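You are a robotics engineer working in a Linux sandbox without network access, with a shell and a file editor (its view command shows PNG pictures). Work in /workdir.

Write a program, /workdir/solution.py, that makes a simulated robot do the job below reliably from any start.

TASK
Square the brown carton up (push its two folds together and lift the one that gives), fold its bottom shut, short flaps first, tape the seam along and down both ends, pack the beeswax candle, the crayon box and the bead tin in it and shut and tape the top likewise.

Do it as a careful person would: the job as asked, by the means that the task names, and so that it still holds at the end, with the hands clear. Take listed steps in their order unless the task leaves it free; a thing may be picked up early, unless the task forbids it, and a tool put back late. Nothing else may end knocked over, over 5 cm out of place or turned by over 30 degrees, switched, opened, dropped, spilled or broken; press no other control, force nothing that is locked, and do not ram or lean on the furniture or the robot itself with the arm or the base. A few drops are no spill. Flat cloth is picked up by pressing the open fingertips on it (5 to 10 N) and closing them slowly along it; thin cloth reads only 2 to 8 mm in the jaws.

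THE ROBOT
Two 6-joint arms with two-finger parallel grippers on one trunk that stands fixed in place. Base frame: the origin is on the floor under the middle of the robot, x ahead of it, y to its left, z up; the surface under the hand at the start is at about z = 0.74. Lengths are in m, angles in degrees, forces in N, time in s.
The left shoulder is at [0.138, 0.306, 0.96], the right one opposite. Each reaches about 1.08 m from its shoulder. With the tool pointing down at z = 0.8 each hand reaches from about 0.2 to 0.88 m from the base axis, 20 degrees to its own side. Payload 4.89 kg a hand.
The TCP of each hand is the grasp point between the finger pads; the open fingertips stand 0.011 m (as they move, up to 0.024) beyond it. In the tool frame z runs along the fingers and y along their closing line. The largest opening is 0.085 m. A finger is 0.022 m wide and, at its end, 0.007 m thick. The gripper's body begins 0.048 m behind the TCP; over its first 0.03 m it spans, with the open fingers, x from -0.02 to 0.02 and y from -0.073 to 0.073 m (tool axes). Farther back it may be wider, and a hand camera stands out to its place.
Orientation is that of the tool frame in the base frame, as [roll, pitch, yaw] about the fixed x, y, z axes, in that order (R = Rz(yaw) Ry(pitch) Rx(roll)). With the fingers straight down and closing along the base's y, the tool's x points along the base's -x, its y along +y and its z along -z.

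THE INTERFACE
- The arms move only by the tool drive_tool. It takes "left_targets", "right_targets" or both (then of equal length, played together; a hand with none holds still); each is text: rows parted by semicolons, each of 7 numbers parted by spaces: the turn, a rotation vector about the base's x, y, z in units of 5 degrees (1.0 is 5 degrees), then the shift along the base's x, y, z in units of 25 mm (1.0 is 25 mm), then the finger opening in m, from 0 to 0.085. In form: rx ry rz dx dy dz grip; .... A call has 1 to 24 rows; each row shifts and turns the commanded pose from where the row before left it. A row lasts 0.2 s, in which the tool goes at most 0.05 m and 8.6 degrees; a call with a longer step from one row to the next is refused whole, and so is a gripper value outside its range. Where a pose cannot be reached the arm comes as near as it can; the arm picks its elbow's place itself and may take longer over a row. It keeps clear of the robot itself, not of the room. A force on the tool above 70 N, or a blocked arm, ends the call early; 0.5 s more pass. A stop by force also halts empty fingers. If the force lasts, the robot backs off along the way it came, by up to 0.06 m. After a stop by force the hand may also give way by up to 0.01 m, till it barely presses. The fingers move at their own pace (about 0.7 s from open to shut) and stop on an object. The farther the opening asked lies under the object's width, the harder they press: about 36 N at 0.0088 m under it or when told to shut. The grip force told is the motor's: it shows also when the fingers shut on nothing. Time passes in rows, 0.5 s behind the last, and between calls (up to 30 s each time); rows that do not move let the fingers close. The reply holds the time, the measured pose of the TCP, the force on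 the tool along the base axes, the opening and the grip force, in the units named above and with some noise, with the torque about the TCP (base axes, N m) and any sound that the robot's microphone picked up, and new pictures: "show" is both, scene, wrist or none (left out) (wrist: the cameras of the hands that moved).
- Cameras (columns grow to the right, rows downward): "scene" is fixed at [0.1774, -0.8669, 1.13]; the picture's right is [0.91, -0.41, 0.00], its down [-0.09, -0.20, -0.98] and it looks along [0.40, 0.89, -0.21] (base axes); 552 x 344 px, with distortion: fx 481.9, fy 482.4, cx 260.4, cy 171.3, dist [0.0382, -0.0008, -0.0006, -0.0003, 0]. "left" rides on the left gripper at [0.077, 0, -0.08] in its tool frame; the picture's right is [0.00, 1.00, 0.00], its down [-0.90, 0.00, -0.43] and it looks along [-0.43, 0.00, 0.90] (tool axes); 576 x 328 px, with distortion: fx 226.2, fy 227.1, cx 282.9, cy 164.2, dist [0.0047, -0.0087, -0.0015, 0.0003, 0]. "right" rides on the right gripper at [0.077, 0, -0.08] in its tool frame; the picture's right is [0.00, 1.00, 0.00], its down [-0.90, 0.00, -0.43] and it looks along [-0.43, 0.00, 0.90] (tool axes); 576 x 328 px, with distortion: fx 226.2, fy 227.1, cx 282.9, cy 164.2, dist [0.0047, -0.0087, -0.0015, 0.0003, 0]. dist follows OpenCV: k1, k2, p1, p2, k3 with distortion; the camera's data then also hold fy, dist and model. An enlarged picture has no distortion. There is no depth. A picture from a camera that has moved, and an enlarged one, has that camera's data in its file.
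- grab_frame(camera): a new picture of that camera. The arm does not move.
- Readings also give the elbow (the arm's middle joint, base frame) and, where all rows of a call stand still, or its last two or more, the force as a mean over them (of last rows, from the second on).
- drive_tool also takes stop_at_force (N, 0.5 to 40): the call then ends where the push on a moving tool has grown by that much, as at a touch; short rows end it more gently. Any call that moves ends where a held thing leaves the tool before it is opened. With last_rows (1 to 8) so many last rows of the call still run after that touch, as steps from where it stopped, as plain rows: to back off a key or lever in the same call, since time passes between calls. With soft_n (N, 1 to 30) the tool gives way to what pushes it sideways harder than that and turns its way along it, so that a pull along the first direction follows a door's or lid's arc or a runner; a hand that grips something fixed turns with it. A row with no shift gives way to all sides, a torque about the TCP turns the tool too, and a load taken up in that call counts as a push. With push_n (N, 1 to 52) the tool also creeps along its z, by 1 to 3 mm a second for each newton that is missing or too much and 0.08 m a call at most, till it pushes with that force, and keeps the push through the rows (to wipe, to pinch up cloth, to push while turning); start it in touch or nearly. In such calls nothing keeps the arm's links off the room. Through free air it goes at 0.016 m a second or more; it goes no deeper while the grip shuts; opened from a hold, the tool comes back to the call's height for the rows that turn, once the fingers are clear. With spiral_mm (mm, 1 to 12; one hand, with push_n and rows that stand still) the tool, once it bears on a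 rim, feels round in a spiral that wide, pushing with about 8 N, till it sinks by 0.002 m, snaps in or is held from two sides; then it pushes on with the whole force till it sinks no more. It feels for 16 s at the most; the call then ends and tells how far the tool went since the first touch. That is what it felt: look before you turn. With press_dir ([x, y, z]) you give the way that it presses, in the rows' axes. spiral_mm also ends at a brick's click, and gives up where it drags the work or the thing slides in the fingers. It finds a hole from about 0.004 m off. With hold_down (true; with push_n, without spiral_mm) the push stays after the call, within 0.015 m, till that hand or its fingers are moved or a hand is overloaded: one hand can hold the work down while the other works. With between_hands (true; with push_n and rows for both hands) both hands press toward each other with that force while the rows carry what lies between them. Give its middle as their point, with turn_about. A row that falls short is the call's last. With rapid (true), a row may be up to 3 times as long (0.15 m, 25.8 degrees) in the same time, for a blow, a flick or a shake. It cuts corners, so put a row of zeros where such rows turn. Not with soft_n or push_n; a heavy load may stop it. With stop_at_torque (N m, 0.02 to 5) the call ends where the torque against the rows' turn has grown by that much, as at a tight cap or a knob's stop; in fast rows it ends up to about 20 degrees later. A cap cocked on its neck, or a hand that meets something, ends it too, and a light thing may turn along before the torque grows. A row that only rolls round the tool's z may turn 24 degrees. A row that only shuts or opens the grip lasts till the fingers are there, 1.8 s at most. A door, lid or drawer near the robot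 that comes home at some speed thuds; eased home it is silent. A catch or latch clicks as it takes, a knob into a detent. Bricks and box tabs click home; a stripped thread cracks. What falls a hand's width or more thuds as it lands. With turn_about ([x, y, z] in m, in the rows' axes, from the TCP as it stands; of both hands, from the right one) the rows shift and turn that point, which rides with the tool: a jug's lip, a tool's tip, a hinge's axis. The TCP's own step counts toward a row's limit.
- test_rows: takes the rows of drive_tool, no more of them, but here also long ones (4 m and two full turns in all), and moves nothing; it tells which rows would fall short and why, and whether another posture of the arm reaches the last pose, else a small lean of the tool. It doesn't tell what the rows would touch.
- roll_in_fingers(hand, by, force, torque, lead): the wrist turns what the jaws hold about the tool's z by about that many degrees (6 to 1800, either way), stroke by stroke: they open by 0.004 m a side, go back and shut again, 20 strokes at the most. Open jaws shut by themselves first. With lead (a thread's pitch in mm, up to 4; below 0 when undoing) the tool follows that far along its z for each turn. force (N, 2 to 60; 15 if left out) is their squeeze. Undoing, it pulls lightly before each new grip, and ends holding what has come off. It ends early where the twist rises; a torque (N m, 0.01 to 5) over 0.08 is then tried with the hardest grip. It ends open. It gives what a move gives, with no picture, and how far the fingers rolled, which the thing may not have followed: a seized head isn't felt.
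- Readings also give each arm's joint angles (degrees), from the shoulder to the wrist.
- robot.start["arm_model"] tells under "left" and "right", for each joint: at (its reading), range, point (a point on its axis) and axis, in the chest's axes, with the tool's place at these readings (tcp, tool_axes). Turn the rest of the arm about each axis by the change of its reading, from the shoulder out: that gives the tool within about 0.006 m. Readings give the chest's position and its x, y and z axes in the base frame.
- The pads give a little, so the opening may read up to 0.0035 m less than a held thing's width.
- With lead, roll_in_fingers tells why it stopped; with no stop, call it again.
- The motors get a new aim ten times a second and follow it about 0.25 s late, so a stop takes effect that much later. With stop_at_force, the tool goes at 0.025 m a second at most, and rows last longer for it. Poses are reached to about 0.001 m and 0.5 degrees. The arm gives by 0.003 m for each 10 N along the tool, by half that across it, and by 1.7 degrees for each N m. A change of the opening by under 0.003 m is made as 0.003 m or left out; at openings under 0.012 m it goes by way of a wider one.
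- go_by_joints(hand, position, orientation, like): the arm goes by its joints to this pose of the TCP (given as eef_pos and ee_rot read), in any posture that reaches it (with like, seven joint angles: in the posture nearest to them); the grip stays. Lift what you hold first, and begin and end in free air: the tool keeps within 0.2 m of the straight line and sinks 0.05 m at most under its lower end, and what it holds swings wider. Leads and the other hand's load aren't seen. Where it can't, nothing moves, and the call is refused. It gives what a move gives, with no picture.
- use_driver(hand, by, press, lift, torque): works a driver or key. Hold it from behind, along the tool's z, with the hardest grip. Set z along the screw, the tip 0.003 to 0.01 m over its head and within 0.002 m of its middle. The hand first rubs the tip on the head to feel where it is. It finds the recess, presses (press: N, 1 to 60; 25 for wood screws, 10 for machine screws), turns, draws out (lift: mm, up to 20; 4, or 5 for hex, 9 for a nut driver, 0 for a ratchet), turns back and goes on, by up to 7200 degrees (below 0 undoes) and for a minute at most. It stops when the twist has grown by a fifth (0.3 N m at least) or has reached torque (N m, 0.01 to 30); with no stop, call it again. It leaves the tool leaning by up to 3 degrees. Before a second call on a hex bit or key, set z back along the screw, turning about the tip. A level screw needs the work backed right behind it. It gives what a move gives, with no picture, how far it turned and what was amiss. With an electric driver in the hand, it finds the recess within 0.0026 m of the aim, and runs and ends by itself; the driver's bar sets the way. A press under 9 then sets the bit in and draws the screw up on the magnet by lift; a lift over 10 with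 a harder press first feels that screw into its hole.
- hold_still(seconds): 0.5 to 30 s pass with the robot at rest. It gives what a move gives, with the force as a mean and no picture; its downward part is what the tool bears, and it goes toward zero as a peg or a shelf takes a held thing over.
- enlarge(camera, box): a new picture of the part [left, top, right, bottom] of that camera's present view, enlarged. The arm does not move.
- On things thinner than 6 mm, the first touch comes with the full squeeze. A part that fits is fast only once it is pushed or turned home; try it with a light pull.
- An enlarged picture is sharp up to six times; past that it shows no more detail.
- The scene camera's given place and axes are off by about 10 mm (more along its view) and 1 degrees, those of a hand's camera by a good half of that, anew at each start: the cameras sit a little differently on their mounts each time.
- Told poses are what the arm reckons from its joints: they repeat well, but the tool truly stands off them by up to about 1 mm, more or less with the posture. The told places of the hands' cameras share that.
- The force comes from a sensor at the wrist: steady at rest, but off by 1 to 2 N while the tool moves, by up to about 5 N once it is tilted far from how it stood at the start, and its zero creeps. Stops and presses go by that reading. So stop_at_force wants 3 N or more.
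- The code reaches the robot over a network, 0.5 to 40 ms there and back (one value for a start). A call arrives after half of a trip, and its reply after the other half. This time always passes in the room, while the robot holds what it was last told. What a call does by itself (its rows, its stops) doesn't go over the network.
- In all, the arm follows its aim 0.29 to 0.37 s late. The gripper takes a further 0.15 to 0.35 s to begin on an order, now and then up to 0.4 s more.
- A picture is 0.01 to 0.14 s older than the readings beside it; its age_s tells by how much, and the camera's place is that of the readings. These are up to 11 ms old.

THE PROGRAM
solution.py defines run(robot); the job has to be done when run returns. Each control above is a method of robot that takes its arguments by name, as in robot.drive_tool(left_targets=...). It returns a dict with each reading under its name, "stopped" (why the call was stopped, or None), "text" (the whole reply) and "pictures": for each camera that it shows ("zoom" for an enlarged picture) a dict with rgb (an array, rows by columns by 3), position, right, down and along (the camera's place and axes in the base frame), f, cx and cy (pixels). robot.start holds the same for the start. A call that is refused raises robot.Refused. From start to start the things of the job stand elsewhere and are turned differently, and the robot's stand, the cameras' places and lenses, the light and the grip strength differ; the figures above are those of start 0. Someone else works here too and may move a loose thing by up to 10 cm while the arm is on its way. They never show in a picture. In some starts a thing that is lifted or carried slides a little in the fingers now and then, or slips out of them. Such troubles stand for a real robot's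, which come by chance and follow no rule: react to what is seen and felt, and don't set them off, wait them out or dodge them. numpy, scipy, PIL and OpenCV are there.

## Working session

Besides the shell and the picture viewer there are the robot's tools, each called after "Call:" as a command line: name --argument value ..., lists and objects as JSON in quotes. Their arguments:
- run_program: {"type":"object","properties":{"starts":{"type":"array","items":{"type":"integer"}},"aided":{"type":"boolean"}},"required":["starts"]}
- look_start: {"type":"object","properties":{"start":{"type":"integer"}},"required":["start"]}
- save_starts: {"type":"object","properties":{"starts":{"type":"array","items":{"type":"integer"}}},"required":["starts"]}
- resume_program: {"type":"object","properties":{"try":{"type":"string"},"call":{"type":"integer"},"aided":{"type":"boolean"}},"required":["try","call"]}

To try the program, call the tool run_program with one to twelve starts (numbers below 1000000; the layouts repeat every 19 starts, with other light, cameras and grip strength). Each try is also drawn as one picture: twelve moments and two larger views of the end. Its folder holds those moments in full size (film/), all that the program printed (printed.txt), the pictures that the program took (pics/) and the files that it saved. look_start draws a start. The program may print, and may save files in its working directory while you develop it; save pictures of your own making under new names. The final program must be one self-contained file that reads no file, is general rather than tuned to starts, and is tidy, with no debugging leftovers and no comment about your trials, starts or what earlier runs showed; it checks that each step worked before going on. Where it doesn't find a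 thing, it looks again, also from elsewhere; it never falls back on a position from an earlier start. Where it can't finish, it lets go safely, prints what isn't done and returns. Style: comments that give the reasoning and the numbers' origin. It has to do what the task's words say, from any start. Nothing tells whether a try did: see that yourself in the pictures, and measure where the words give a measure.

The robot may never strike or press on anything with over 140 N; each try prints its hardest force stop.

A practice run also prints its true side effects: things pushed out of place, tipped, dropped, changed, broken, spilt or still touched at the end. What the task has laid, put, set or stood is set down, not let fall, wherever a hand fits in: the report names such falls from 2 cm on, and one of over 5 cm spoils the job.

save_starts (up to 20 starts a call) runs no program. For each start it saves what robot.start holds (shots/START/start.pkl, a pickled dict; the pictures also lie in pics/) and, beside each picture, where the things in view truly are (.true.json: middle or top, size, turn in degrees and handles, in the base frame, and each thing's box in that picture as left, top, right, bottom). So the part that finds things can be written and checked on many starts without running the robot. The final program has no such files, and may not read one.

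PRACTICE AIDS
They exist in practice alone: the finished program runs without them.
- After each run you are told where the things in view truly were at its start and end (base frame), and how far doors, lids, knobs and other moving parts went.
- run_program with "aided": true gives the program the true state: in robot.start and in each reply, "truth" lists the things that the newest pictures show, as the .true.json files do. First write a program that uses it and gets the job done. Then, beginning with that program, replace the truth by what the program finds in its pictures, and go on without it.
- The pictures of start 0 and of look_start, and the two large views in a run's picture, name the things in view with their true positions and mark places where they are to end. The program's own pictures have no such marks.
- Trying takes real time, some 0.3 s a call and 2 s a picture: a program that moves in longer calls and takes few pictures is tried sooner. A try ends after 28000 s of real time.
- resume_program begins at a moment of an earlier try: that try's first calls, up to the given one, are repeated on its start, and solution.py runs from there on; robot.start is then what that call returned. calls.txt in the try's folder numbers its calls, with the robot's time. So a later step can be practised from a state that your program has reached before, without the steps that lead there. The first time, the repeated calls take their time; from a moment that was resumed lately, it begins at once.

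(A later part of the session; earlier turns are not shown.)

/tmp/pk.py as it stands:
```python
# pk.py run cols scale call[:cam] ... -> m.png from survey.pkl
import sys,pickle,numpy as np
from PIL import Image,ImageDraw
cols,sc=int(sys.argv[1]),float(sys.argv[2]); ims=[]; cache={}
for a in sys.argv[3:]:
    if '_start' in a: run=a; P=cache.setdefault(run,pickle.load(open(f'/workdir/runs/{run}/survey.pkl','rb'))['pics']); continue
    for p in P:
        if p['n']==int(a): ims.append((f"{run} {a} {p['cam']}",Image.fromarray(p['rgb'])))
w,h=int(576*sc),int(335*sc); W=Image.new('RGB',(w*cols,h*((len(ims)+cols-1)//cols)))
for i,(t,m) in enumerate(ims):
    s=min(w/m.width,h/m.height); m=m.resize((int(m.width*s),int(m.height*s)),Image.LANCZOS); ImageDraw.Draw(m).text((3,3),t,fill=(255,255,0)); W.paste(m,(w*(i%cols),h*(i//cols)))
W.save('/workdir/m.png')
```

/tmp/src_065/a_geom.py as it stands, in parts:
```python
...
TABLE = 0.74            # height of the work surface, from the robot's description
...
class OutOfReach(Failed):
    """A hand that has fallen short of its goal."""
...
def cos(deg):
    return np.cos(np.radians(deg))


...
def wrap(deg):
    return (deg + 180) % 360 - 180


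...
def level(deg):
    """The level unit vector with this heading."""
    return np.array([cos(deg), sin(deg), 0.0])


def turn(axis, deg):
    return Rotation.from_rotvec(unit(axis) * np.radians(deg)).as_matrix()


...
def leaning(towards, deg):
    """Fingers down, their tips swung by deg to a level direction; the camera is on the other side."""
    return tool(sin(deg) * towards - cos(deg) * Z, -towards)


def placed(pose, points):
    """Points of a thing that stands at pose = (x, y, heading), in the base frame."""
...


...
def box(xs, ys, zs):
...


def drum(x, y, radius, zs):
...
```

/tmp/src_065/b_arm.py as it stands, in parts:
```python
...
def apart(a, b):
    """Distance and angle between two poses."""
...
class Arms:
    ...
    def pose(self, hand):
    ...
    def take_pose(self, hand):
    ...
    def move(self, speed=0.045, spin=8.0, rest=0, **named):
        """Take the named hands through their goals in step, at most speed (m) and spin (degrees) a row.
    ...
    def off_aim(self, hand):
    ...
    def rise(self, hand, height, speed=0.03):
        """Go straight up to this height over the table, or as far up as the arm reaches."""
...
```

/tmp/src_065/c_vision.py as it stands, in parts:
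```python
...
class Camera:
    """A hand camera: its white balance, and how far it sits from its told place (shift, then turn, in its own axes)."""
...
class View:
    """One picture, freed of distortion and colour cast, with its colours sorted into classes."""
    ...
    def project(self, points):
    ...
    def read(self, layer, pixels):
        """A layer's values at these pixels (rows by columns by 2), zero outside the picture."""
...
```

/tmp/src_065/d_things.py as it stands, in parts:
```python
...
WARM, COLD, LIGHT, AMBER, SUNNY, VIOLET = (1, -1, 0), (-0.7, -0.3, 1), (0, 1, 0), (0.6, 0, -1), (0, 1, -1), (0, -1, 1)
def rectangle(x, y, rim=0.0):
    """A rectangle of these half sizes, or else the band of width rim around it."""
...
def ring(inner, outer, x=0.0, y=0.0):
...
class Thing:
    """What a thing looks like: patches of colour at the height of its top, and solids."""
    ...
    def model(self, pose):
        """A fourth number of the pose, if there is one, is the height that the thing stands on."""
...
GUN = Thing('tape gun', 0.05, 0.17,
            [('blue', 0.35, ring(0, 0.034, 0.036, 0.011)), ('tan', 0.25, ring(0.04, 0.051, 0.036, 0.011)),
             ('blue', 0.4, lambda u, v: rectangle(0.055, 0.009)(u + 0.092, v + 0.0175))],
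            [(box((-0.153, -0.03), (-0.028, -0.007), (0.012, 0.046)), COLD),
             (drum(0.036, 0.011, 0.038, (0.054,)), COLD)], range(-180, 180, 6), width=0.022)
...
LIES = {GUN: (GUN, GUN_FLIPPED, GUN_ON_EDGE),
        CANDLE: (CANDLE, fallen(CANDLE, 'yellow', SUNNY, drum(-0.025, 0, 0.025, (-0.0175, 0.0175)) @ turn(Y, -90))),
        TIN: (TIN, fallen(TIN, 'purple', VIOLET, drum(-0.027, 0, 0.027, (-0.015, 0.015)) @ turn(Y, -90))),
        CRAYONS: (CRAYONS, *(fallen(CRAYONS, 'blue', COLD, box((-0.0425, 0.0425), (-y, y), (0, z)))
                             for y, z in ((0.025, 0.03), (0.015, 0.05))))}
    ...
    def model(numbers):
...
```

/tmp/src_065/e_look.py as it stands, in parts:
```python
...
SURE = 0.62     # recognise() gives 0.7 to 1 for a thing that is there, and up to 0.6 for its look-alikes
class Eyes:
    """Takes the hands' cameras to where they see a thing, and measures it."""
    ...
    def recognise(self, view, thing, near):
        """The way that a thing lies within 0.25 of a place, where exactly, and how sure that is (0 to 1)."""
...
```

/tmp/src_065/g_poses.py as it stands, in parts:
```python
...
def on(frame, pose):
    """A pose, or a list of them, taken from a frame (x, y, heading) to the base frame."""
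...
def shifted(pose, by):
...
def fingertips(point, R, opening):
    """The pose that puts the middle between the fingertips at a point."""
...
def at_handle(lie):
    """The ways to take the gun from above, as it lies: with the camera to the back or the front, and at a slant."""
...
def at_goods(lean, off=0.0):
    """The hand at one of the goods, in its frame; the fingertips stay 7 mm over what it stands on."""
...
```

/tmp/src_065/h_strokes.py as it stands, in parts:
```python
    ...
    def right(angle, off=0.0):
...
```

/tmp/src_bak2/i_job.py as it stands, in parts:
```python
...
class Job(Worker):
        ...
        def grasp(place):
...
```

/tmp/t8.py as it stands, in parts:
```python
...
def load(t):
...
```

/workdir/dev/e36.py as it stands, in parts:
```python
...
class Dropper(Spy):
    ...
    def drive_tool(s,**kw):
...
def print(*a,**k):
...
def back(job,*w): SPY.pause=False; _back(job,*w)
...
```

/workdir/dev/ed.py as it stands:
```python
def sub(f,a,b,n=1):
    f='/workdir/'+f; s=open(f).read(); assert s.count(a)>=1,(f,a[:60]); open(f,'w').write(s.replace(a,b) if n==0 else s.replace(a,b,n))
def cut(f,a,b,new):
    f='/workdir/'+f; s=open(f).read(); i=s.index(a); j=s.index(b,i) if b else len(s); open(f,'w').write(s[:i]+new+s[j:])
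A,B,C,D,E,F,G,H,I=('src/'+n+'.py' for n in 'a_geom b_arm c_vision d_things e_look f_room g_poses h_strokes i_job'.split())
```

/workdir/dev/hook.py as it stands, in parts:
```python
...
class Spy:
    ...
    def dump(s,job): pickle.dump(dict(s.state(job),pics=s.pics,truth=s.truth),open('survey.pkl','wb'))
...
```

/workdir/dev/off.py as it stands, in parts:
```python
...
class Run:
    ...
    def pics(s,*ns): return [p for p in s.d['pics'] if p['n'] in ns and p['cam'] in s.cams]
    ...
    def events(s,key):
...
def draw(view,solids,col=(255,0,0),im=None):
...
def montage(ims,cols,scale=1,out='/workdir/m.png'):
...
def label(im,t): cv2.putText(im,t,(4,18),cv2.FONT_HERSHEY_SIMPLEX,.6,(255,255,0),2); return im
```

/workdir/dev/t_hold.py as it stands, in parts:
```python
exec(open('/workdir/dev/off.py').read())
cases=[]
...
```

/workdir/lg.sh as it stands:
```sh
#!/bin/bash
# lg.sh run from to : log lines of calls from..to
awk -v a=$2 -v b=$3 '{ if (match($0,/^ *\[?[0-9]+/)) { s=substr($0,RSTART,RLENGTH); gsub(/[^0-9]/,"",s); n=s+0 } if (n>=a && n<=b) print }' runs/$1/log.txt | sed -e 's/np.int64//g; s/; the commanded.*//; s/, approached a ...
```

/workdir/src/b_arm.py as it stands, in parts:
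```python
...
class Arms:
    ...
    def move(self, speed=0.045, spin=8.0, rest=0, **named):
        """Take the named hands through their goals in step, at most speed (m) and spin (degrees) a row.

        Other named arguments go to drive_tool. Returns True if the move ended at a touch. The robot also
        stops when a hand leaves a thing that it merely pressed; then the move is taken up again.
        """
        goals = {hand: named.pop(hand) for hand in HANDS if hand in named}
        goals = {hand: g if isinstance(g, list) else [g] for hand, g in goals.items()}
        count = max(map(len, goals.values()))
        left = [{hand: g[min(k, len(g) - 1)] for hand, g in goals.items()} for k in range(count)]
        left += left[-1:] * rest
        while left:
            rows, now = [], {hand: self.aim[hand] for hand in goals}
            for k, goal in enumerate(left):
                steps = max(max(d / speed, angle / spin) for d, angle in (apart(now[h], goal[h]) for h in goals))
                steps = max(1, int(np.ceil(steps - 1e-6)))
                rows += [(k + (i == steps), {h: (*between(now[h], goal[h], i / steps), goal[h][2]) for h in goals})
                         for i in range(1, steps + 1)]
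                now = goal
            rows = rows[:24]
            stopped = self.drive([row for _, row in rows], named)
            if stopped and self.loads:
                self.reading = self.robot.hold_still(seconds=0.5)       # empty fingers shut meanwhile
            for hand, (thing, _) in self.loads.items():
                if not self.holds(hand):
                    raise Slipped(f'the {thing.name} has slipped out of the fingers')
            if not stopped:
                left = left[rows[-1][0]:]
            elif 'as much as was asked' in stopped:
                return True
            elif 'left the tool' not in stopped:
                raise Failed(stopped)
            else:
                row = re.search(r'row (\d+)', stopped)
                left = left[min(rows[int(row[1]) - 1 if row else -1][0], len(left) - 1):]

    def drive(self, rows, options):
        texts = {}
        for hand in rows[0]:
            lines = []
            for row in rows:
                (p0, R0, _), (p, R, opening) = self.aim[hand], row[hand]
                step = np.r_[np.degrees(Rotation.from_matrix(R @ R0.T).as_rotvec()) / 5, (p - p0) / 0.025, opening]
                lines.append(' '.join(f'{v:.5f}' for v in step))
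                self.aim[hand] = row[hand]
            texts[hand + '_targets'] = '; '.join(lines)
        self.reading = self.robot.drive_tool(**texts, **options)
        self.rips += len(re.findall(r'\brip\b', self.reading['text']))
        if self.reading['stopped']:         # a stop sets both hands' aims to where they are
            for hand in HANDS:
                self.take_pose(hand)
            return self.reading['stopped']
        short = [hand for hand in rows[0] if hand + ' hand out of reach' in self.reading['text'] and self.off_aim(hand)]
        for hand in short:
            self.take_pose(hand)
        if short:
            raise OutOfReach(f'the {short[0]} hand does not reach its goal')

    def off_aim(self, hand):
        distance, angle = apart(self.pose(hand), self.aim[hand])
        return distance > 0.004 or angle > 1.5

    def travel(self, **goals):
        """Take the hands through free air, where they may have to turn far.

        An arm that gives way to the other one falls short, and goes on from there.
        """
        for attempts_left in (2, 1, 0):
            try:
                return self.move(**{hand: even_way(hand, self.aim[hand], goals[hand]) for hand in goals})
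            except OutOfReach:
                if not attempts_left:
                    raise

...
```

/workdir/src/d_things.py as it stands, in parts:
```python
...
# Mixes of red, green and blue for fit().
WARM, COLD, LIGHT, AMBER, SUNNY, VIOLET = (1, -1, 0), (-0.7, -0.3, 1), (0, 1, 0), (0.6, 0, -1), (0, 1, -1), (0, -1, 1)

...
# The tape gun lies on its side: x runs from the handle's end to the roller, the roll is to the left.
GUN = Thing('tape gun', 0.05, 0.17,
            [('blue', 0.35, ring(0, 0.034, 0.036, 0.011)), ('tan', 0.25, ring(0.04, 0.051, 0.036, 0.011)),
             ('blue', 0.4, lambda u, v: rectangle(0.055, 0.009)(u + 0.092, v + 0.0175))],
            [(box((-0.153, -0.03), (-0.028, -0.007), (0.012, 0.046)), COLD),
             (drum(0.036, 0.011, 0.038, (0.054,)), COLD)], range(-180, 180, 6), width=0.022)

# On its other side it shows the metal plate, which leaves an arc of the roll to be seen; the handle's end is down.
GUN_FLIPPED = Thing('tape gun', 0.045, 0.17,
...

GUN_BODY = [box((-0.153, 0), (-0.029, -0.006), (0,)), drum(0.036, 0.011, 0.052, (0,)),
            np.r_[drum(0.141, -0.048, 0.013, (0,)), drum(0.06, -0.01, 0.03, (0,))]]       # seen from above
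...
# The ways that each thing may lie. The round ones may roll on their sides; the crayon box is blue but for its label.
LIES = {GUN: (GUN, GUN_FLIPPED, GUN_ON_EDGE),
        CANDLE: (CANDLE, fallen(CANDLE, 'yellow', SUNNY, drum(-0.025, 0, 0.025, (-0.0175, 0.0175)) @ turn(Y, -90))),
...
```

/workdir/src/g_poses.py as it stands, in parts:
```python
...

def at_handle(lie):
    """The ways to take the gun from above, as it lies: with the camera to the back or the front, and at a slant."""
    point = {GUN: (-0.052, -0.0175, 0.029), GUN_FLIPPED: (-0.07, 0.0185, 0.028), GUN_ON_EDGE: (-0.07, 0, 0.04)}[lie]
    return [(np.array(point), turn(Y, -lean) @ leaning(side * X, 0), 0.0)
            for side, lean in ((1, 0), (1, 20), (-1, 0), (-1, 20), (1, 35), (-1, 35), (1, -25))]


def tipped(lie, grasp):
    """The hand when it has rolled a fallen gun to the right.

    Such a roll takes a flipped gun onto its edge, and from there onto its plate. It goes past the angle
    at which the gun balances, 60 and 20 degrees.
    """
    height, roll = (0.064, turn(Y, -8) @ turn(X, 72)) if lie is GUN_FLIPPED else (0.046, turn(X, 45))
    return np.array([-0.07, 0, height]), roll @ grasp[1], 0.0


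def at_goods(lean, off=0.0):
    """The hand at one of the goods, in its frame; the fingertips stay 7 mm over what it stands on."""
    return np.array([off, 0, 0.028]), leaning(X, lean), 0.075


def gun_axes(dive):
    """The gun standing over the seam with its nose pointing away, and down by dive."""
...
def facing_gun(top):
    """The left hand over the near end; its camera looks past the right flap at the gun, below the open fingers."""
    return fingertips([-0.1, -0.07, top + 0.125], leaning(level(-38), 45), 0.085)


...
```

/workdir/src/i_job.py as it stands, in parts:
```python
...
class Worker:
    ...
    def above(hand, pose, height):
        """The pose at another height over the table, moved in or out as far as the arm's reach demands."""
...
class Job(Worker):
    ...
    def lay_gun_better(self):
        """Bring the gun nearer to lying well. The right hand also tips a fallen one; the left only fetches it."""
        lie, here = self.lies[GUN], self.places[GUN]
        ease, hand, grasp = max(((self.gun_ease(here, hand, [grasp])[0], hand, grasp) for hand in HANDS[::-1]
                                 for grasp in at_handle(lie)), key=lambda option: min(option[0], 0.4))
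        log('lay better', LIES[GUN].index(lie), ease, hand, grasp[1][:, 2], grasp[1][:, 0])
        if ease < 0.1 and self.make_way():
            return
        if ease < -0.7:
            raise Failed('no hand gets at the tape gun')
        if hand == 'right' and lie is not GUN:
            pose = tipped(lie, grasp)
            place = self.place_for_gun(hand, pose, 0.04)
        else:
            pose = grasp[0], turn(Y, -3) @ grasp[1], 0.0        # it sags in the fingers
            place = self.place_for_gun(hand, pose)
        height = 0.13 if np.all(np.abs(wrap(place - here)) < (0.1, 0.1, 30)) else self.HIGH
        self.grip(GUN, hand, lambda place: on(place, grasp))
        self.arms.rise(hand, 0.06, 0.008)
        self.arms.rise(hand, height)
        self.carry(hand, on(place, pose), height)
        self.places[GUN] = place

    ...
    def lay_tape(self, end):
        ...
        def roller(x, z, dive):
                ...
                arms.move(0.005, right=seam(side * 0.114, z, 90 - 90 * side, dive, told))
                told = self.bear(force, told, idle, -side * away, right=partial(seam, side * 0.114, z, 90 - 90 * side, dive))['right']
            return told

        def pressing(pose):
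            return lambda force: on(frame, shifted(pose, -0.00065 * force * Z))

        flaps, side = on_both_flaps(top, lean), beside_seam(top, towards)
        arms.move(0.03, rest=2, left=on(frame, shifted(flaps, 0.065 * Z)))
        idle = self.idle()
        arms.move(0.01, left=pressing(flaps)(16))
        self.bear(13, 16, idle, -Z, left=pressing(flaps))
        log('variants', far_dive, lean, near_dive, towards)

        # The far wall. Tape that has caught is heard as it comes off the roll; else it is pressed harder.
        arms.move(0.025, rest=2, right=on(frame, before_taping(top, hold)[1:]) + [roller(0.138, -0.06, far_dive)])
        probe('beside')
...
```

View /workdir/m.png

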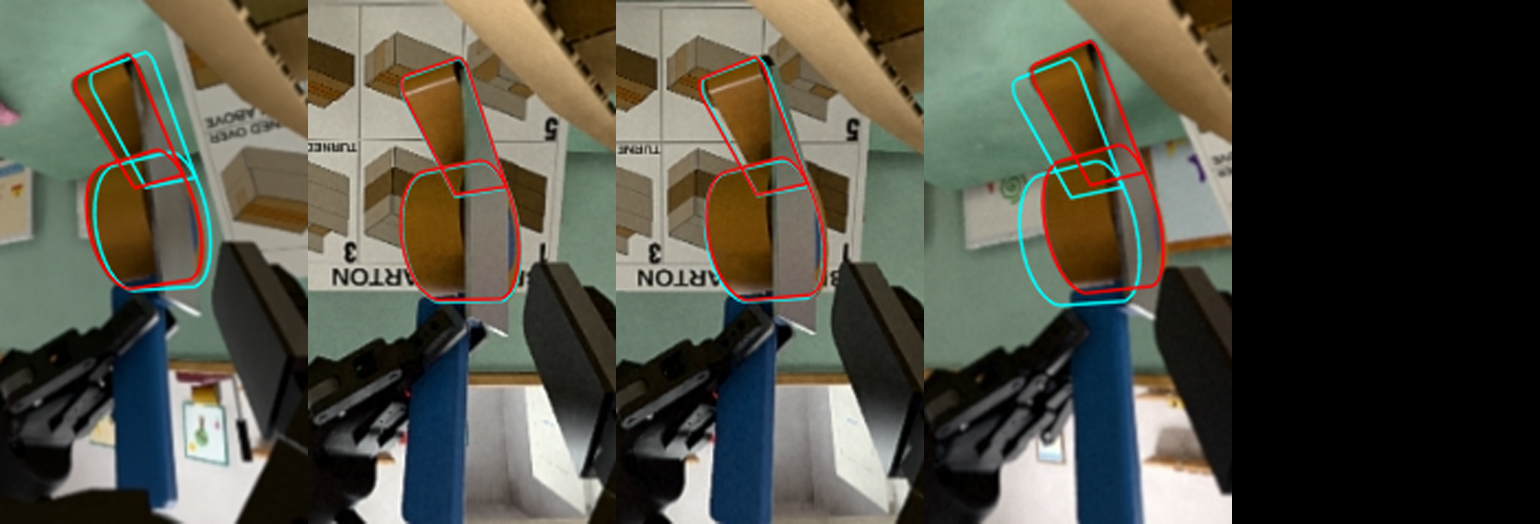

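```bash
cd /workdir; cat > /tmp/e1.py <<'E'
import sys; sys.path.insert(0,'/workdir/dev')
from ed import *
sub(B,'''        Other named arguments go to drive_tool. Returns True if the move ended at a touch. The robot also
        stops when a hand leaves a thing that it merely pressed; then the move is taken up again.
''','''        Other named arguments go to drive_tool. Returns True if the move ended at a touch. The robot also
        stops when a hand leaves a thing that it merely pressed, and an arm that gives way to the other
        one falls a little short; then the move is taken up again.
''')
sub(B,'''        left += left[-1:] * rest
''','''        left, retries = left + left[-1:] * rest, 2
''')
sub(B,'''            if not stopped:
                left = left[rows[-1][0]:]
''','''            short = {hand: apart(self.pose(hand), self.aim[hand]) for hand in goals
                     if hand + ' hand out of reach' in self.reading['text'] and self.off_aim(hand)}
            for hand in short:
                self.take_pose(hand)
            if short and (not retries or np.any(np.array(list(short.values())) > (0.02, 8))):
                raise OutOfReach(f'the {" and the ".join(short)} hand does not reach its goal')
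            if short:
                left, retries = left[max(rows[-1][0] - 1, 0):], retries - 1
            elif not stopped:
                left = left[rows[-1][0]:]
''')
cut(B,"            return self.reading['stopped']\n",'    def off_aim',"        return self.reading['stopped']\n\n")
sub(B,'''        """Take the hands through free air, where they may have to turn far.

        An arm that gives way to the other one falls short, and goes on from there.
        """
''','''        """Take the hands through free air, where they may have to turn far; one that falls short sets out anew."""
''')
sub(G,"fingertips([-0.1, -0.07, top + 0.125], leaning(level(-38), 45), 0.085)","fingertips([-0.09, -0.06, top + 0.125], leaning(level(-41), 45), 0.085)")
sub(I,"arms.move(0.03, rest=2, left=on(frame, shifted(flaps, 0.065 * Z)))","arms.move(0.03, rest=2, left=on(frame, [shifted(flaps, by) for by in ([0.02, 0, 0.07], 0.052 * Z)]))")
E
python /tmp/e1.py
cat > dev/t_rec.py <<'E'
exec(open('/workdir/dev/off.py').read())
# cases: every picture on which the gun was to be recognised, with its true pose
cases=[]
for d in sorted(glob.glob('/workdir/runs/0[456]?_start*')):
    try: r=Run(d.split('/')[-1])
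    except Exception: continue
    for n,t in r.events('recognise tape gun'):
        p=r.pics(n)
        if not p: continue
        p=p[0]; T=p['truth'].get('blue tape gun')
        cases.append(dict(name=r.name,n=n,pic={k:v for k,v in p.items() if k not in('truth',)},cam=(r.cams[p['cam']].error,r.cams[p['cam']].gains),truth=T,carton=p['truth'].get('brown carton'),log=t))
pickle.dump(cases,open('/tmp/rec.pkl','wb'))
import collections
print(len(cases),collections.Counter((None if not c['truth'] else round(c['truth'].get('tilt',0)/10)*10) for c in cases))
print(cases[-1]['truth'])
E
python dev/t_rec.py
```

```text
722 Counter({None: 375, 0: 257, 90: 43, 180: 36, 20: 11})
{'name': 'blue tape gun', 'centre': [0.635, -0.218, 0.769], 'size': [0.307, 0.125, 0.058], 'yaw': -16.0, 'tilt': 0, 'foot_top_z': [0.74, 0.798], 'handles': [[0.541, -0.21, 0.769]]}
```

```bash
cd /workdir; cat > dev/t_rec2.py <<'E'
exec(open('/workdir/dev/off.py').read())
cases=pickle.load(open('/tmp/rec.pkl','rb'))
def view(c):
    cam=Camera.__new__(Camera); cam.error,cam.gains=c['cam']; return View(c['pic'],cam)
def lie_of(c):
    t=c['truth']['tilt']; return 0 if t<8 else 1 if t>165 else 2 if 82<t<98 else -1
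def spot(v):
    p,A=v.told; pos,z=np.array(v.told[0]),A@np.array([0,-.43,.9]); x=A@np.array([0,-.9,-.43]); o=pos-.077*x; return o+z*(TABLE-o[2])/z[2]
def topview(v,c,z,half=.19,n=300):
    o=np.linspace(-half,half,n); u,w=np.meshgrid(o,-o[n//4:-n//4]); P=placed([*c['truth']['centre'][:2],c['truth']['yaw']],np.dstack([u,w,0*u+z]))
    return np.uint8(np.clip(v.read(v.rgb,v.project(P)),0,255))
if __name__=='__main__':
    ims=[]; rng=np.random.default_rng(1)
    for lie in range(3):
        cs=[c for c in cases if c['truth'] and lie_of(c)==lie]; rng.shuffle(cs); k=0
        for c in cs:
            v=view(c)
            if np.linalg.norm(spot(v)[:2]-c['truth']['centre'][:2])<.09 and k<8: k+=1; ims.append(topview(v,c,.04,n=380))
    montage(ims,4)
E
python dev/t_rec2.py
```

```text
(no output)
```

View /workdir/m.png

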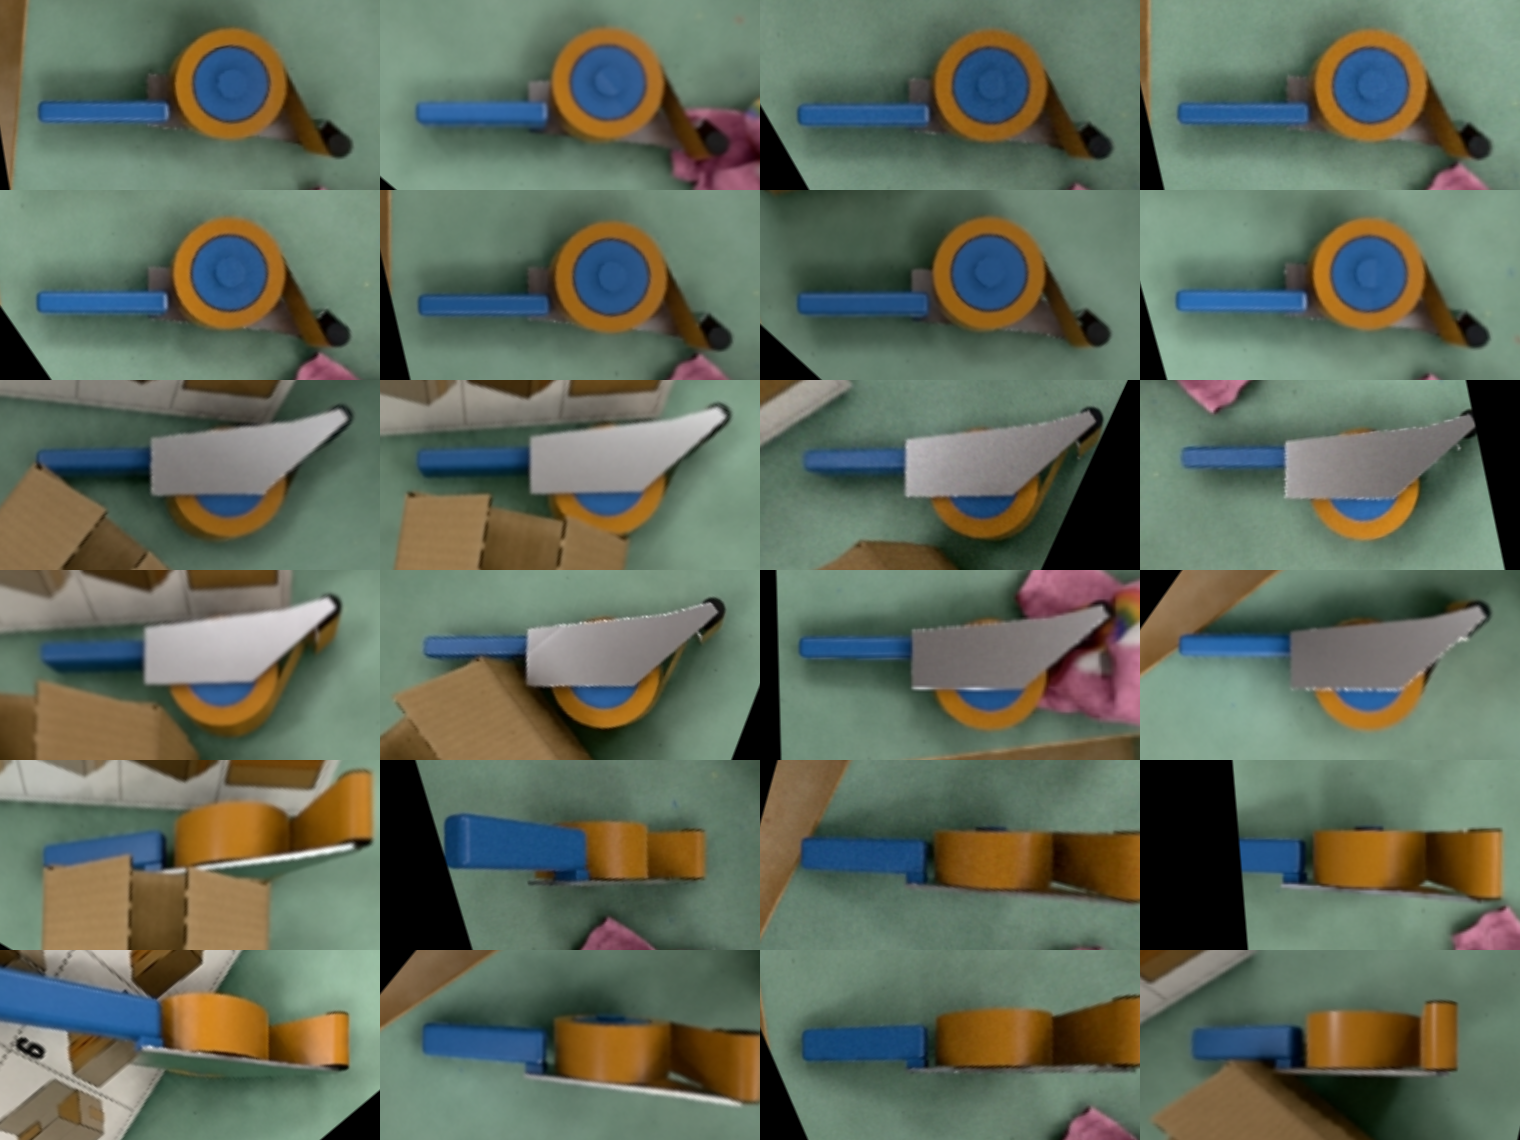

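```bash
cd /workdir; cat > /tmp/e1.py <<'E'
import sys; sys.path.insert(0,'/workdir/dev')
from ed import *
cut(D,'# On its other side it shows','GUN_BODY =','''# On its other side it shows the metal plate, which leaves a slice of the roll to be seen; the handle's end is down.
GUN_FLIPPED = Thing('tape gun', 0.05, 0.17,
                    [('tan', 0.2, lambda u, v: ring(0.04, 0.051, 0.036, -0.011)(u, v) & (v < -0.025)),
                     ('blue', 0.2, lambda u, v: ring(0, 0.035, 0.036, -0.011)(u, v) & (v < -0.024)),
                     ('white', 0.25, lambda u, v: rectangle(0.05, 0.022)(u - 0.02, v - 0.01)),
                     ('blue', 0.35, lambda u, v: rectangle(0.05, 0.009)(u + 0.097, v - 0.0185))],
                    [(box((-0.153, -0.04), (0.008, 0.029), (0.004, 0.038)) @ turn(Y, 4) + 0.007 * Z, COLD),
                     (drum(0.036, -0.011, 0.052, (0.005, 0.053)) @ turn(Y, 4), AMBER),
                     (np.array([(-0.04, 0.037, 0), (-0.04, -0.017, 0), (0.072, -0.017, 0), (0.147, 0.05, 0)]) @ turn(Y, 4) + 0.058 * Z, GREY)],
                    range(-180, 180, 6), width=0.022)

# Or it stands on the rim of its roll and the end of its handle, which slopes by 21 degrees; the plate is to the right.
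GUN_ON_EDGE = Thing('tape gun', 0.06, 0.17,
                    [('tan', 0.35, lambda u, v: rectangle(0.04, 0.02)(u - 0.04, v)),
                     ('tan', -0.2, lambda u, v: rectangle(0.04, 0.01)(u - 0.04, np.abs(v) - 0.045)),
                     ('blue', 0.45, lambda u, v: rectangle(0.05, 0.014)(u + 0.085, v))],
                    [(box((0, 0.123), (-0.017, 0.017), (0, 0.021)) @ turn(Y, 21) - 0.14 * X, COLD),
                     (drum(0, 0, 0.052, (-0.025, 0.025)) @ turn(X, 90) + [0.04, 0, 0.052], WARM)],
                    range(-180, 180, 6), width=0.034)

''')
sub(D,"WARM, COLD, LIGHT, AMBER, SUNNY, VIOLET = (1, -1, 0), (-0.7, -0.3, 1), (0, 1, 0), (0.6, 0, -1), (0, 1, -1), (0, -1, 1)",
"WARM, COLD, AMBER, SUNNY, VIOLET = (1, -1, 0), (-0.7, -0.3, 1), (0.6, 0, -1), (0, 1, -1), (0, -1, 1)\nLIGHT, GREY = (0, 1, 0), (0.6, -1, 0.6)")
E
python /tmp/e1.py
cat > dev/t_rec3.py <<'E'
__name__='x'; exec(open('/workdir/dev/t_rec2.py').read())
from multiprocessing import Pool
eyes=Eyes.__new__(Eyes)
def one(c):
    v=view(c); s=spot(v); LOGS.clear(); eyes.recognise(v,GUN,np.r_[s[:2],0]); return s,LOGS[-1][2]
rng=np.random.default_rng(0)
sel=[c for c in cases if c['truth'] and (lie_of(c)!=0 or c['name']>'06' or rng.random()<.2)]+[c for c in cases if not c['truth'] and rng.random()<.25]
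import os
if os.fork()==0: pickle.dump([one(c) for c in sel[1::2]],open('/tmp/o1.pkl','wb')); os._exit(0)
a=[one(c) for c in sel[::2]]; os.wait(); res=[0]*len(sel); res[::2]=a; res[1::2]=pickle.load(open('/tmp/o1.pkl','rb'))
pickle.dump((sel,res),open('/tmp/rec_res.pkl','wb'))
E
cat > dev/t_rec4.py <<'E'
__name__='x'; exec(open('/workdir/dev/t_rec2.py').read())
sel,res=pickle.load(open('/tmp/rec_res.pkl','rb')); good={0:[],1:[],2:[]}; none=[]; bad=[]
for c,(s,o) in zip(sel,res):
    sc=np.array([x[1] for x in o]); k=sc.argmax()
    if not c['truth']:
        none.append((round(sc[k],2),k)); 
        if sc[k]>.5 and (k or sc[k]<.8): bad.append((c,o,k))
        continue
    T=c['truth']; L=lie_of(c); e=(o[k][0]-[*T['centre'][:2],T['yaw']])@turn(Z,T['yaw']); e[2]=wrap(e[2]); d=np.linalg.norm(s[:2]-T['centre'][:2])
    if k==L and sc[k]>SURE and abs(e[2])<8: good[k].append([*e,sc[k],np.sort(sc)[1],d])
    elif sc[k]>.5 or d<.1: print(c['name'],c['n'],'tilt',T['tilt'],'z',T['centre'][2],'->',k,np.round(sc,2),np.round(e,3),'d %.2f'%d); bad.append((c,o,k))
for k,g in good.items():
    g=np.array(g); g=g[g[:,5]<.08]; print(k,len(g),'mean',g.mean(0),'\n  min',g.min(0),'\n  max',g.max(0))
print(sorted(none)[::-1][::3])
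ims=[label(draw(view(c),[s for s,_ in LIES[GUN][k].model(o[k][0])]),f"{c['name'][:3]}_{c['name'][9:]} {c['n']} {k} {o[k][1]:.2f}") for c,o,k in bad]
print(len(ims)); a=int(sys.argv[1]) if sys.argv[1:] else 0; montage(ims[a:a+20],4,.66)
E
export OMP_NUM_THREADS=1; time python dev/t_rec3.py; python dev/t_rec4.py
```

```text
061_start60 100 tilt 90 z 0.822 -> 2 [0.51 0.36 0.83] [ -0.01    0.015 -12.656] d 0.13
061_start60 102 tilt 90 z 0.822 -> 2 [0.54 0.46 0.84] [ -0.009   0.013 -12.605] d 0.00
061_start60 112 tilt 90 z 0.822 -> 2 [0.54 0.44 0.83] [ -0.009   0.013 -12.674] d 0.01
061_start60 114 tilt 90 z 0.822 -> 2 [0.52 0.39 0.67] [  0.008   0.014 -21.738] d 0.18
061_start60 124 tilt 90 z 0.822 -> 2 [0.55 0.43 0.71] [  0.005   0.012 -18.063] d 0.16
061_start60 134 tilt 90 z 0.822 -> 2 [0.53 0.41 0.71] [  0.006   0.012 -19.474] d 0.16
061_start63 152 tilt 16 z 0.785 -> 0 [0.94 0.34 0.53] [ 0.001  0.004 -0.378] d 0.09
061_start63 154 tilt 16 z 0.785 -> 0 [0.78 0.27 0.56] [0.006 0.009 1.475] d 0.01
061_start63 164 tilt 16 z 0.785 -> 0 [0.76 0.21 0.55] [0.007 0.011 0.45 ] d 0.05
061_start63 166 tilt 16 z 0.785 -> 0 [0.78 0.23 0.55] [0.007 0.011 0.379] d 0.05
061_start63 178 tilt 16 z 0.785 -> 0 [0.78 0.22 0.55] [0.006 0.011 0.245] d 0.05
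061_start63 180 tilt 16 z 0.785 -> 0 [0.75 0.23 0.55] [0.006 0.01  0.337] d 0.05
061_start63 192 tilt 16 z 0.785 -> 0 [0.76 0.22 0.55] [0.007 0.011 0.254] d 0.05
061_start63 194 tilt 16 z 0.785 -> 0 [0.76 0.23 0.56] [0.007 0.01  0.315] d 0.05
061_start63 206 tilt 16 z 0.785 -> 0 [0.76 0.23 0.55] [0.007 0.011 0.109] d 0.05
061_start63 208 tilt 16 z 0.785 -> 0 [0.76 0.21 0.55] [0.007 0.011 0.085] d 0.05
061_start63 218 tilt 16 z 0.785 -> 0 [0.74 0.22 0.54] [0.007 0.01  0.213] d 0.05
064_start38 120 tilt 90 z 0.789 -> 2 [0.25 0.19 0.6 ] [-0.003  0.001  1.33 ] d 0.03
065_start103 226 tilt 90 z 0.827 -> 2 [0.  0.  0.7] [0.046 0.    8.435] d 0.07
065_start80 119 tilt 90 z 0.789 -> 2 [0.3  0.09 0.67] [-0.002  0.035 15.909] d 0.11
065_start80 406 tilt 90 z 0.827 -> 2 [0.29 0.21 0.82] [ 0.017 -0.002 10.786] d 0.10
0 153 mean [ 0.001  -0.0011 -0.4499  0.9665  0.5009  0.0269] 
  min [-0.0016 -0.0038 -1.2     0.8497  0.3758  0.0037] 
  max [0.0031 0.0012 0.1675 0.9988 0.6185 0.071 ]
1 28 mean [ 0.0024 -0.0005  0.5431  0.8683  0.3682  0.0231] 
  min [ 0.001  -0.0032 -0.0327  0.8038  0.186   0.0063] 
  max [0.0045 0.0014 1.0915 0.9197 0.5269 0.0638]
2 24 mean [-0.0016 -0.0002  0.0843  0.9086  0.3482  0.0312] 
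  min [-0.0056 -0.0056 -2.9933  0.7391  0.2385  0.0102] 
  max [0.027  0.0024 3.1767 0.9805 0.4502 0.0747]
[(np.float32(0.73), np.int64(2)), (np.float32(0.54), np.int64(2)), (np.float32(0.49), np.int64(2)), (np.float32(0.45), np.int64(2)), (np.float32(0.44), np.int64(2)), (np.float32(0.44), np.int64(2)), (np.float32(0.44), np.int64(2)), (np.float32(0.43), np.int64(2)), (np.float32(0.43), np.int64(2)), (np.float32(0.42), np.int64(2)), (np.float32(0.41), np.int64(2)), (np.float32(0.39), np.int64(2)), (np.float32(0.39), np.int64(2)), (np.float32(0.39), np.int64(2)), (np.float32(0.38), np.int64(2)), (np.float32(0.38), np.int64(2)), (np.float32(0.37), np.int64(2)), (np.float32(0.36), np.int64(2)), (np.float32(0.36), np.int64(2)), (np.float32(0.35), np.int64(2)), (np.float32(0.35), np.int64(2)), (np.float32(0.35), np.int64(2)), (np.float32(0.35), np.int64(2)), (np.float32(0.33), np.int64(2)), (np.float32(0.31), np.int64(2)), (np.float32(0.29), np.int64(2)), (np.float32(0.28), np.int64(1)), (np.float32(0.27), np.int64(2)), (np.float32(0.27), np.int64(2)), (np.float32(0.22), np.int64(2))]
26
real	3m46.386s
user	7m17.640s
sys	0m2.123s
```

```bash
cd /workdir; python dev/t_rec4.py 16 >/dev/null
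```

```text
(no output)
```

View /workdir/m.png

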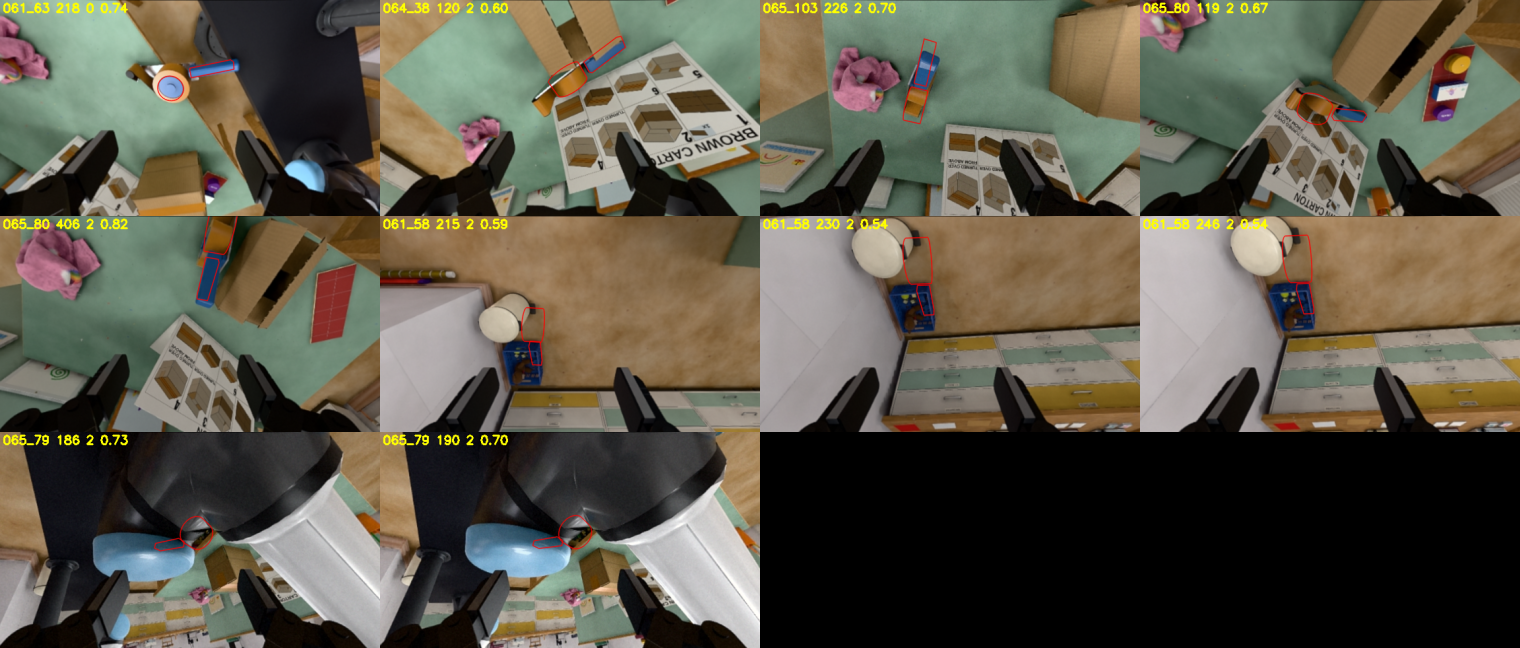

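```bash
cd /workdir; ./lg.sh 065_start92 117 125 220; python dev/pk.py 3 0.8 065_start92 119 122 134
```

```text
[117 t=217] measure tape gun [0.4969, -0.1795, 96.0] [0.0, 0.0, 0.0] 0.0
[117 t=217] measure tape gun [0.7452, 0.05, -121.9825] [-0.0017, -0.0005, -1.9825] 0.7323
[117 t=217] measure tape gun [0.4599, 0.1131, 43.556] [0.013, 0.0026, 7.556] 0.2116
[117 t=217] recognise tape gun [[[0.4969, -0.1795, 96.0], 0.0], [[0.7452, 0.05, -121.9825], 0.886], [[0.4599, 0.1131, 43.556], 0.2968]]
[119 t=219] measure tape gun [0.5402, -0.07, -78.0] [0.0, 0.0, 0.0] 0.0
[119 t=219] measure tape gun [0.7451, 0.0503, -121.7865] [-0.0002, 0.0003, -1.7865] 0.7968
[119 t=219] measure tape gun [0.8807, 0.211, 52.0247] [0.0005, 0.021, 10.0247] 0.1891
[119 t=219] recognise tape gun [[[0.5402, -0.07, -78.0], 0.0], [[0.7451, 0.0503, -121.7865], 0.9173], [[0.8807, 0.211, 52.0247], 0.413]]
[119 t=219] lay better 1 1.6517 right [-0.4226, 0.0, -0.9063] [-0.9063, 0.0, 0.4226]
[119 t=219] place for gun right [0.6053, -0.1591, -9.2208] [0.015, 0.0, 0.0] 1.685 1.8657
[122 t=228] measure tape gun [0.7449, 0.049, -121.0964] [-0.0001, -0.0013, 0.69] 0.9512
[122 t=228] measure tape gun [0.745, 0.049, -121.1057] [-0.0001, -0.0013, 0.6807] 0.9107
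    124 stopped in row 11 (right hand): the force on the tool changed by as much as was asked
[124 t=233] MISHAP tape the bottom the fingers do not get down beside the tape gun
```

View /workdir/m.png

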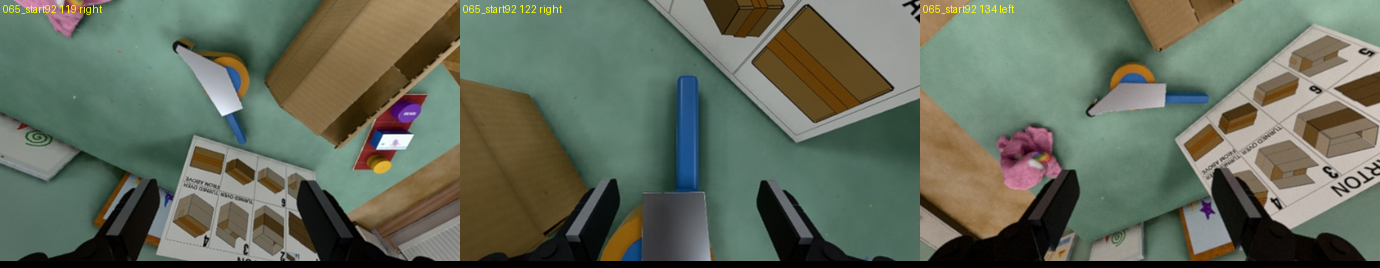

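```bash
cd /workdir; cat > /tmp/e1.py <<'E'
import sys; sys.path.insert(0,'/workdir/dev')
from ed import *
sub(D,'''GUN = Thing('tape gun', 0.05, 0.17,''','''HANDLE, ROLL = box((-0.153, -0.03), (-0.028, -0.007), (0.012, 0.046)), drum(0.036, 0.011, 0.052, (0.004, 0.054))
GUN = Thing('tape gun', 0.05, 0.17,''')
sub(D,'''            [(box((-0.153, -0.03), (-0.028, -0.007), (0.012, 0.046)), COLD),
             (drum(0.036, 0.011, 0.038, (0.054,)), COLD)],''','''            [(HANDLE, COLD), (drum(0.036, 0.011, 0.038, (0.054,)), COLD)],''')
cut(D,'# Or it stands on the rim','GUN_BODY =','''
def on_rim(pitch, top, roll, handle):
    """The gun standing on the rim of its roll, nose down by pitch and the plate to the right.

    roll and handle are the x at which their middles are seen from above.
    """
    return Thing('tape gun', top, 0.17,
                 [('tan', 0.35, lambda u, v: rectangle(0.04, 0.02)(u - roll, v)),
                  ('tan', -0.2, lambda u, v: rectangle(0.04, 0.01)(u - roll, np.abs(v) - 0.045)),
                  ('blue', 0.45, lambda u, v: rectangle(0.048, 0.014)(u - handle, v))],
                 [((solid - (0.036, 0.011, 0.029)) @ turn(X, 90) @ turn(Y, -pitch) + (0.04, 0, 0.052), mix)
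                  for solid, mix in ((HANDLE, COLD), (ROLL, WARM))], range(-180, 180, 6), width=0.034)


# Its second foot is then the end of its handle, or else its roller.
GUN_ON_EDGE, GUN_ON_NOSE = on_rim(-21, 0.06, 0.04, -0.085), on_rim(49, 0.13, 0.075, -0.025)

''')
sub(D,"LIES = {GUN: (GUN, GUN_FLIPPED, GUN_ON_EDGE),","LIES = {GUN: (GUN, GUN_FLIPPED, GUN_ON_EDGE, GUN_ON_NOSE),")
cut(G,'def at_handle(','def at_goods(','''def at_handle(lie):
    """The ways to take the gun from above, as it lies: with the camera to the back or the front, and at a slant.

    Fingers that lean over the roll take it farther back.
    """
    *point, pitch = {GUN: (-0.052, -0.0175, 0.029, 0), GUN_FLIPPED: (-0.07, 0.0185, 0.028, 0),
                     GUN_ON_EDGE: (-0.07, 0, 0.04, 0), GUN_ON_NOSE: (0, 0, 0.141, 42)}[lie]
    return [(point - 0.01 * (lean < 0) * turn(Y, pitch) @ X, turn(Y, pitch - lean) @ leaning(side * X, 0), 0.0)
            for side, lean in ((1, 0), (1, 20), (-1, 0), (-1, 20), (1, 35), (-1, 35), (1, -25))]


def tipped(lie, grasp):
    """The hand when it has rolled a fallen gun to the right.

    Such a roll takes a flipped gun onto its rim, and from there onto its plate. It goes past the angle
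    at which the gun balances, 60 and 20 degrees.
    """
    (x, _, z), R, _ = grasp
    height, roll = (0.064, turn(Y, -8) @ turn(X, 72)) if lie is GUN_FLIPPED else ((z + 0.025) * cos(45), turn(X, 45))
    return np.array([x, 0, height]), roll @ R, 0.0


''')
sub(I,'''        self.arms.rise(hand, 0.06, 0.008)
        self.arms.rise(hand, height)
''','''        self.arms.rise(hand, grasp[0][2] + 0.03, 0.008)
        self.arms.rise(hand, height)
''')
sub(I,"height = 0.13 if np.all(","height = grasp[0][2] + 0.1 if np.all(")
sub('dev/t_rec2.py',"2 if 82<t<98 else -1","(2 if c['truth']['centre'][2]<.81 else 3) if 82<t<98 else -1")
sub('dev/t_rec4.py',"2:[]}","2:[],3:[]}")
sub('dev/t_rec3.py',"(lie_of(c)!=0 or c['name']>'06' or rng.random()<.2)]+[c for c in cases if not c['truth'] and rng.random()<.25]","(lie_of(c)>1 or rng.random()<.15)]+[c for c in cases if not c['truth'] and rng.random()<.08]")
E
python /tmp/e1.py; export OMP_NUM_THREADS=1; time python dev/t_rec3.py; python dev/t_rec4.py | sed 's/np.float32//g; s/np.int64//g'
```

```text
061_start60 100 tilt 90 z 0.822 -> 2 [0.51 0.36 0.82 0.8 ] [ -0.013   0.016 -12.131] d 0.13
061_start60 102 tilt 90 z 0.822 -> 2 [0.54 0.46 0.81 0.79] [ -0.009   0.012 -12.473] d 0.00
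061_start60 114 tilt 90 z 0.822 -> 2 [0.52 0.39 0.65 0.52] [  0.007   0.014 -21.383] d 0.18
061_start60 124 tilt 90 z 0.822 -> 2 [0.55 0.43 0.7  0.65] [  0.005   0.012 -17.843] d 0.16
061_start60 134 tilt 90 z 0.822 -> 2 [0.53 0.41 0.7  0.55] [  0.006   0.012 -19.243] d 0.16
061_start63 192 tilt 16 z 0.785 -> 0 [0.76 0.22 0.56 0.42] [0.007 0.011 0.254] d 0.05
061_start63 208 tilt 16 z 0.785 -> 0 [0.76 0.21 0.56 0.41] [0.007 0.011 0.085] d 0.05
064_start38 120 tilt 90 z 0.789 -> 2 [0.25 0.19 0.6  0.41] [-0.002  0.001  1.584] d 0.03
065_start80 119 tilt 90 z 0.789 -> 2 [0.3  0.09 0.68 0.54] [-0.     0.035 16.603] d 0.11
065_start80 406 tilt 90 z 0.827 -> 2 [0.29 0.21 0.83 0.77] [ 0.017 -0.002 10.708] d 0.10
0 33 mean [ 0.0011 -0.0009 -0.504   0.9611  0.3856  0.0252] 
  min [-0.0016 -0.0027 -1.1097  0.8497  0.2453  0.0166] 
  max [0.0028 0.0012 0.0909 0.9893 0.4838 0.0647]
1 7 mean [ 0.0029 -0.0009  0.6229  0.8604  0.3356  0.0295] 
  min [ 0.0018 -0.0019 -0.0037  0.8319  0.2532  0.0118] 
  max [ 0.0042 -0.0002  1.0384  0.899   0.4067  0.0638]
2 22 mean [-0.0014 -0.0002 -0.0625  0.9129  0.3437  0.0312] 
  min [-0.0055 -0.0061 -3.4141  0.732   0.2385  0.0102] 
  max [0.0018 0.0025 1.2177 0.98   0.4502 0.0747]
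3 4 mean [-0.0247 -0.0008  2.1064  0.8419  0.3335  0.0355] 
  min [-0.0292 -0.0034  0.1906  0.7567  0.      0.0069] 
  max [-0.0225  0.0009  6.249   0.914   0.5399  0.072 ]
[((0.46), (2)), ((0.43), (3)), ((0.4), (2)), ((0.36), (2)), ((0.34), (2)), ((0.3), (3)), ((0.29), (3)), ((0.22), (2))]
10
real	0m57.834s
user	1m53.764s
sys	0m0.571s
```

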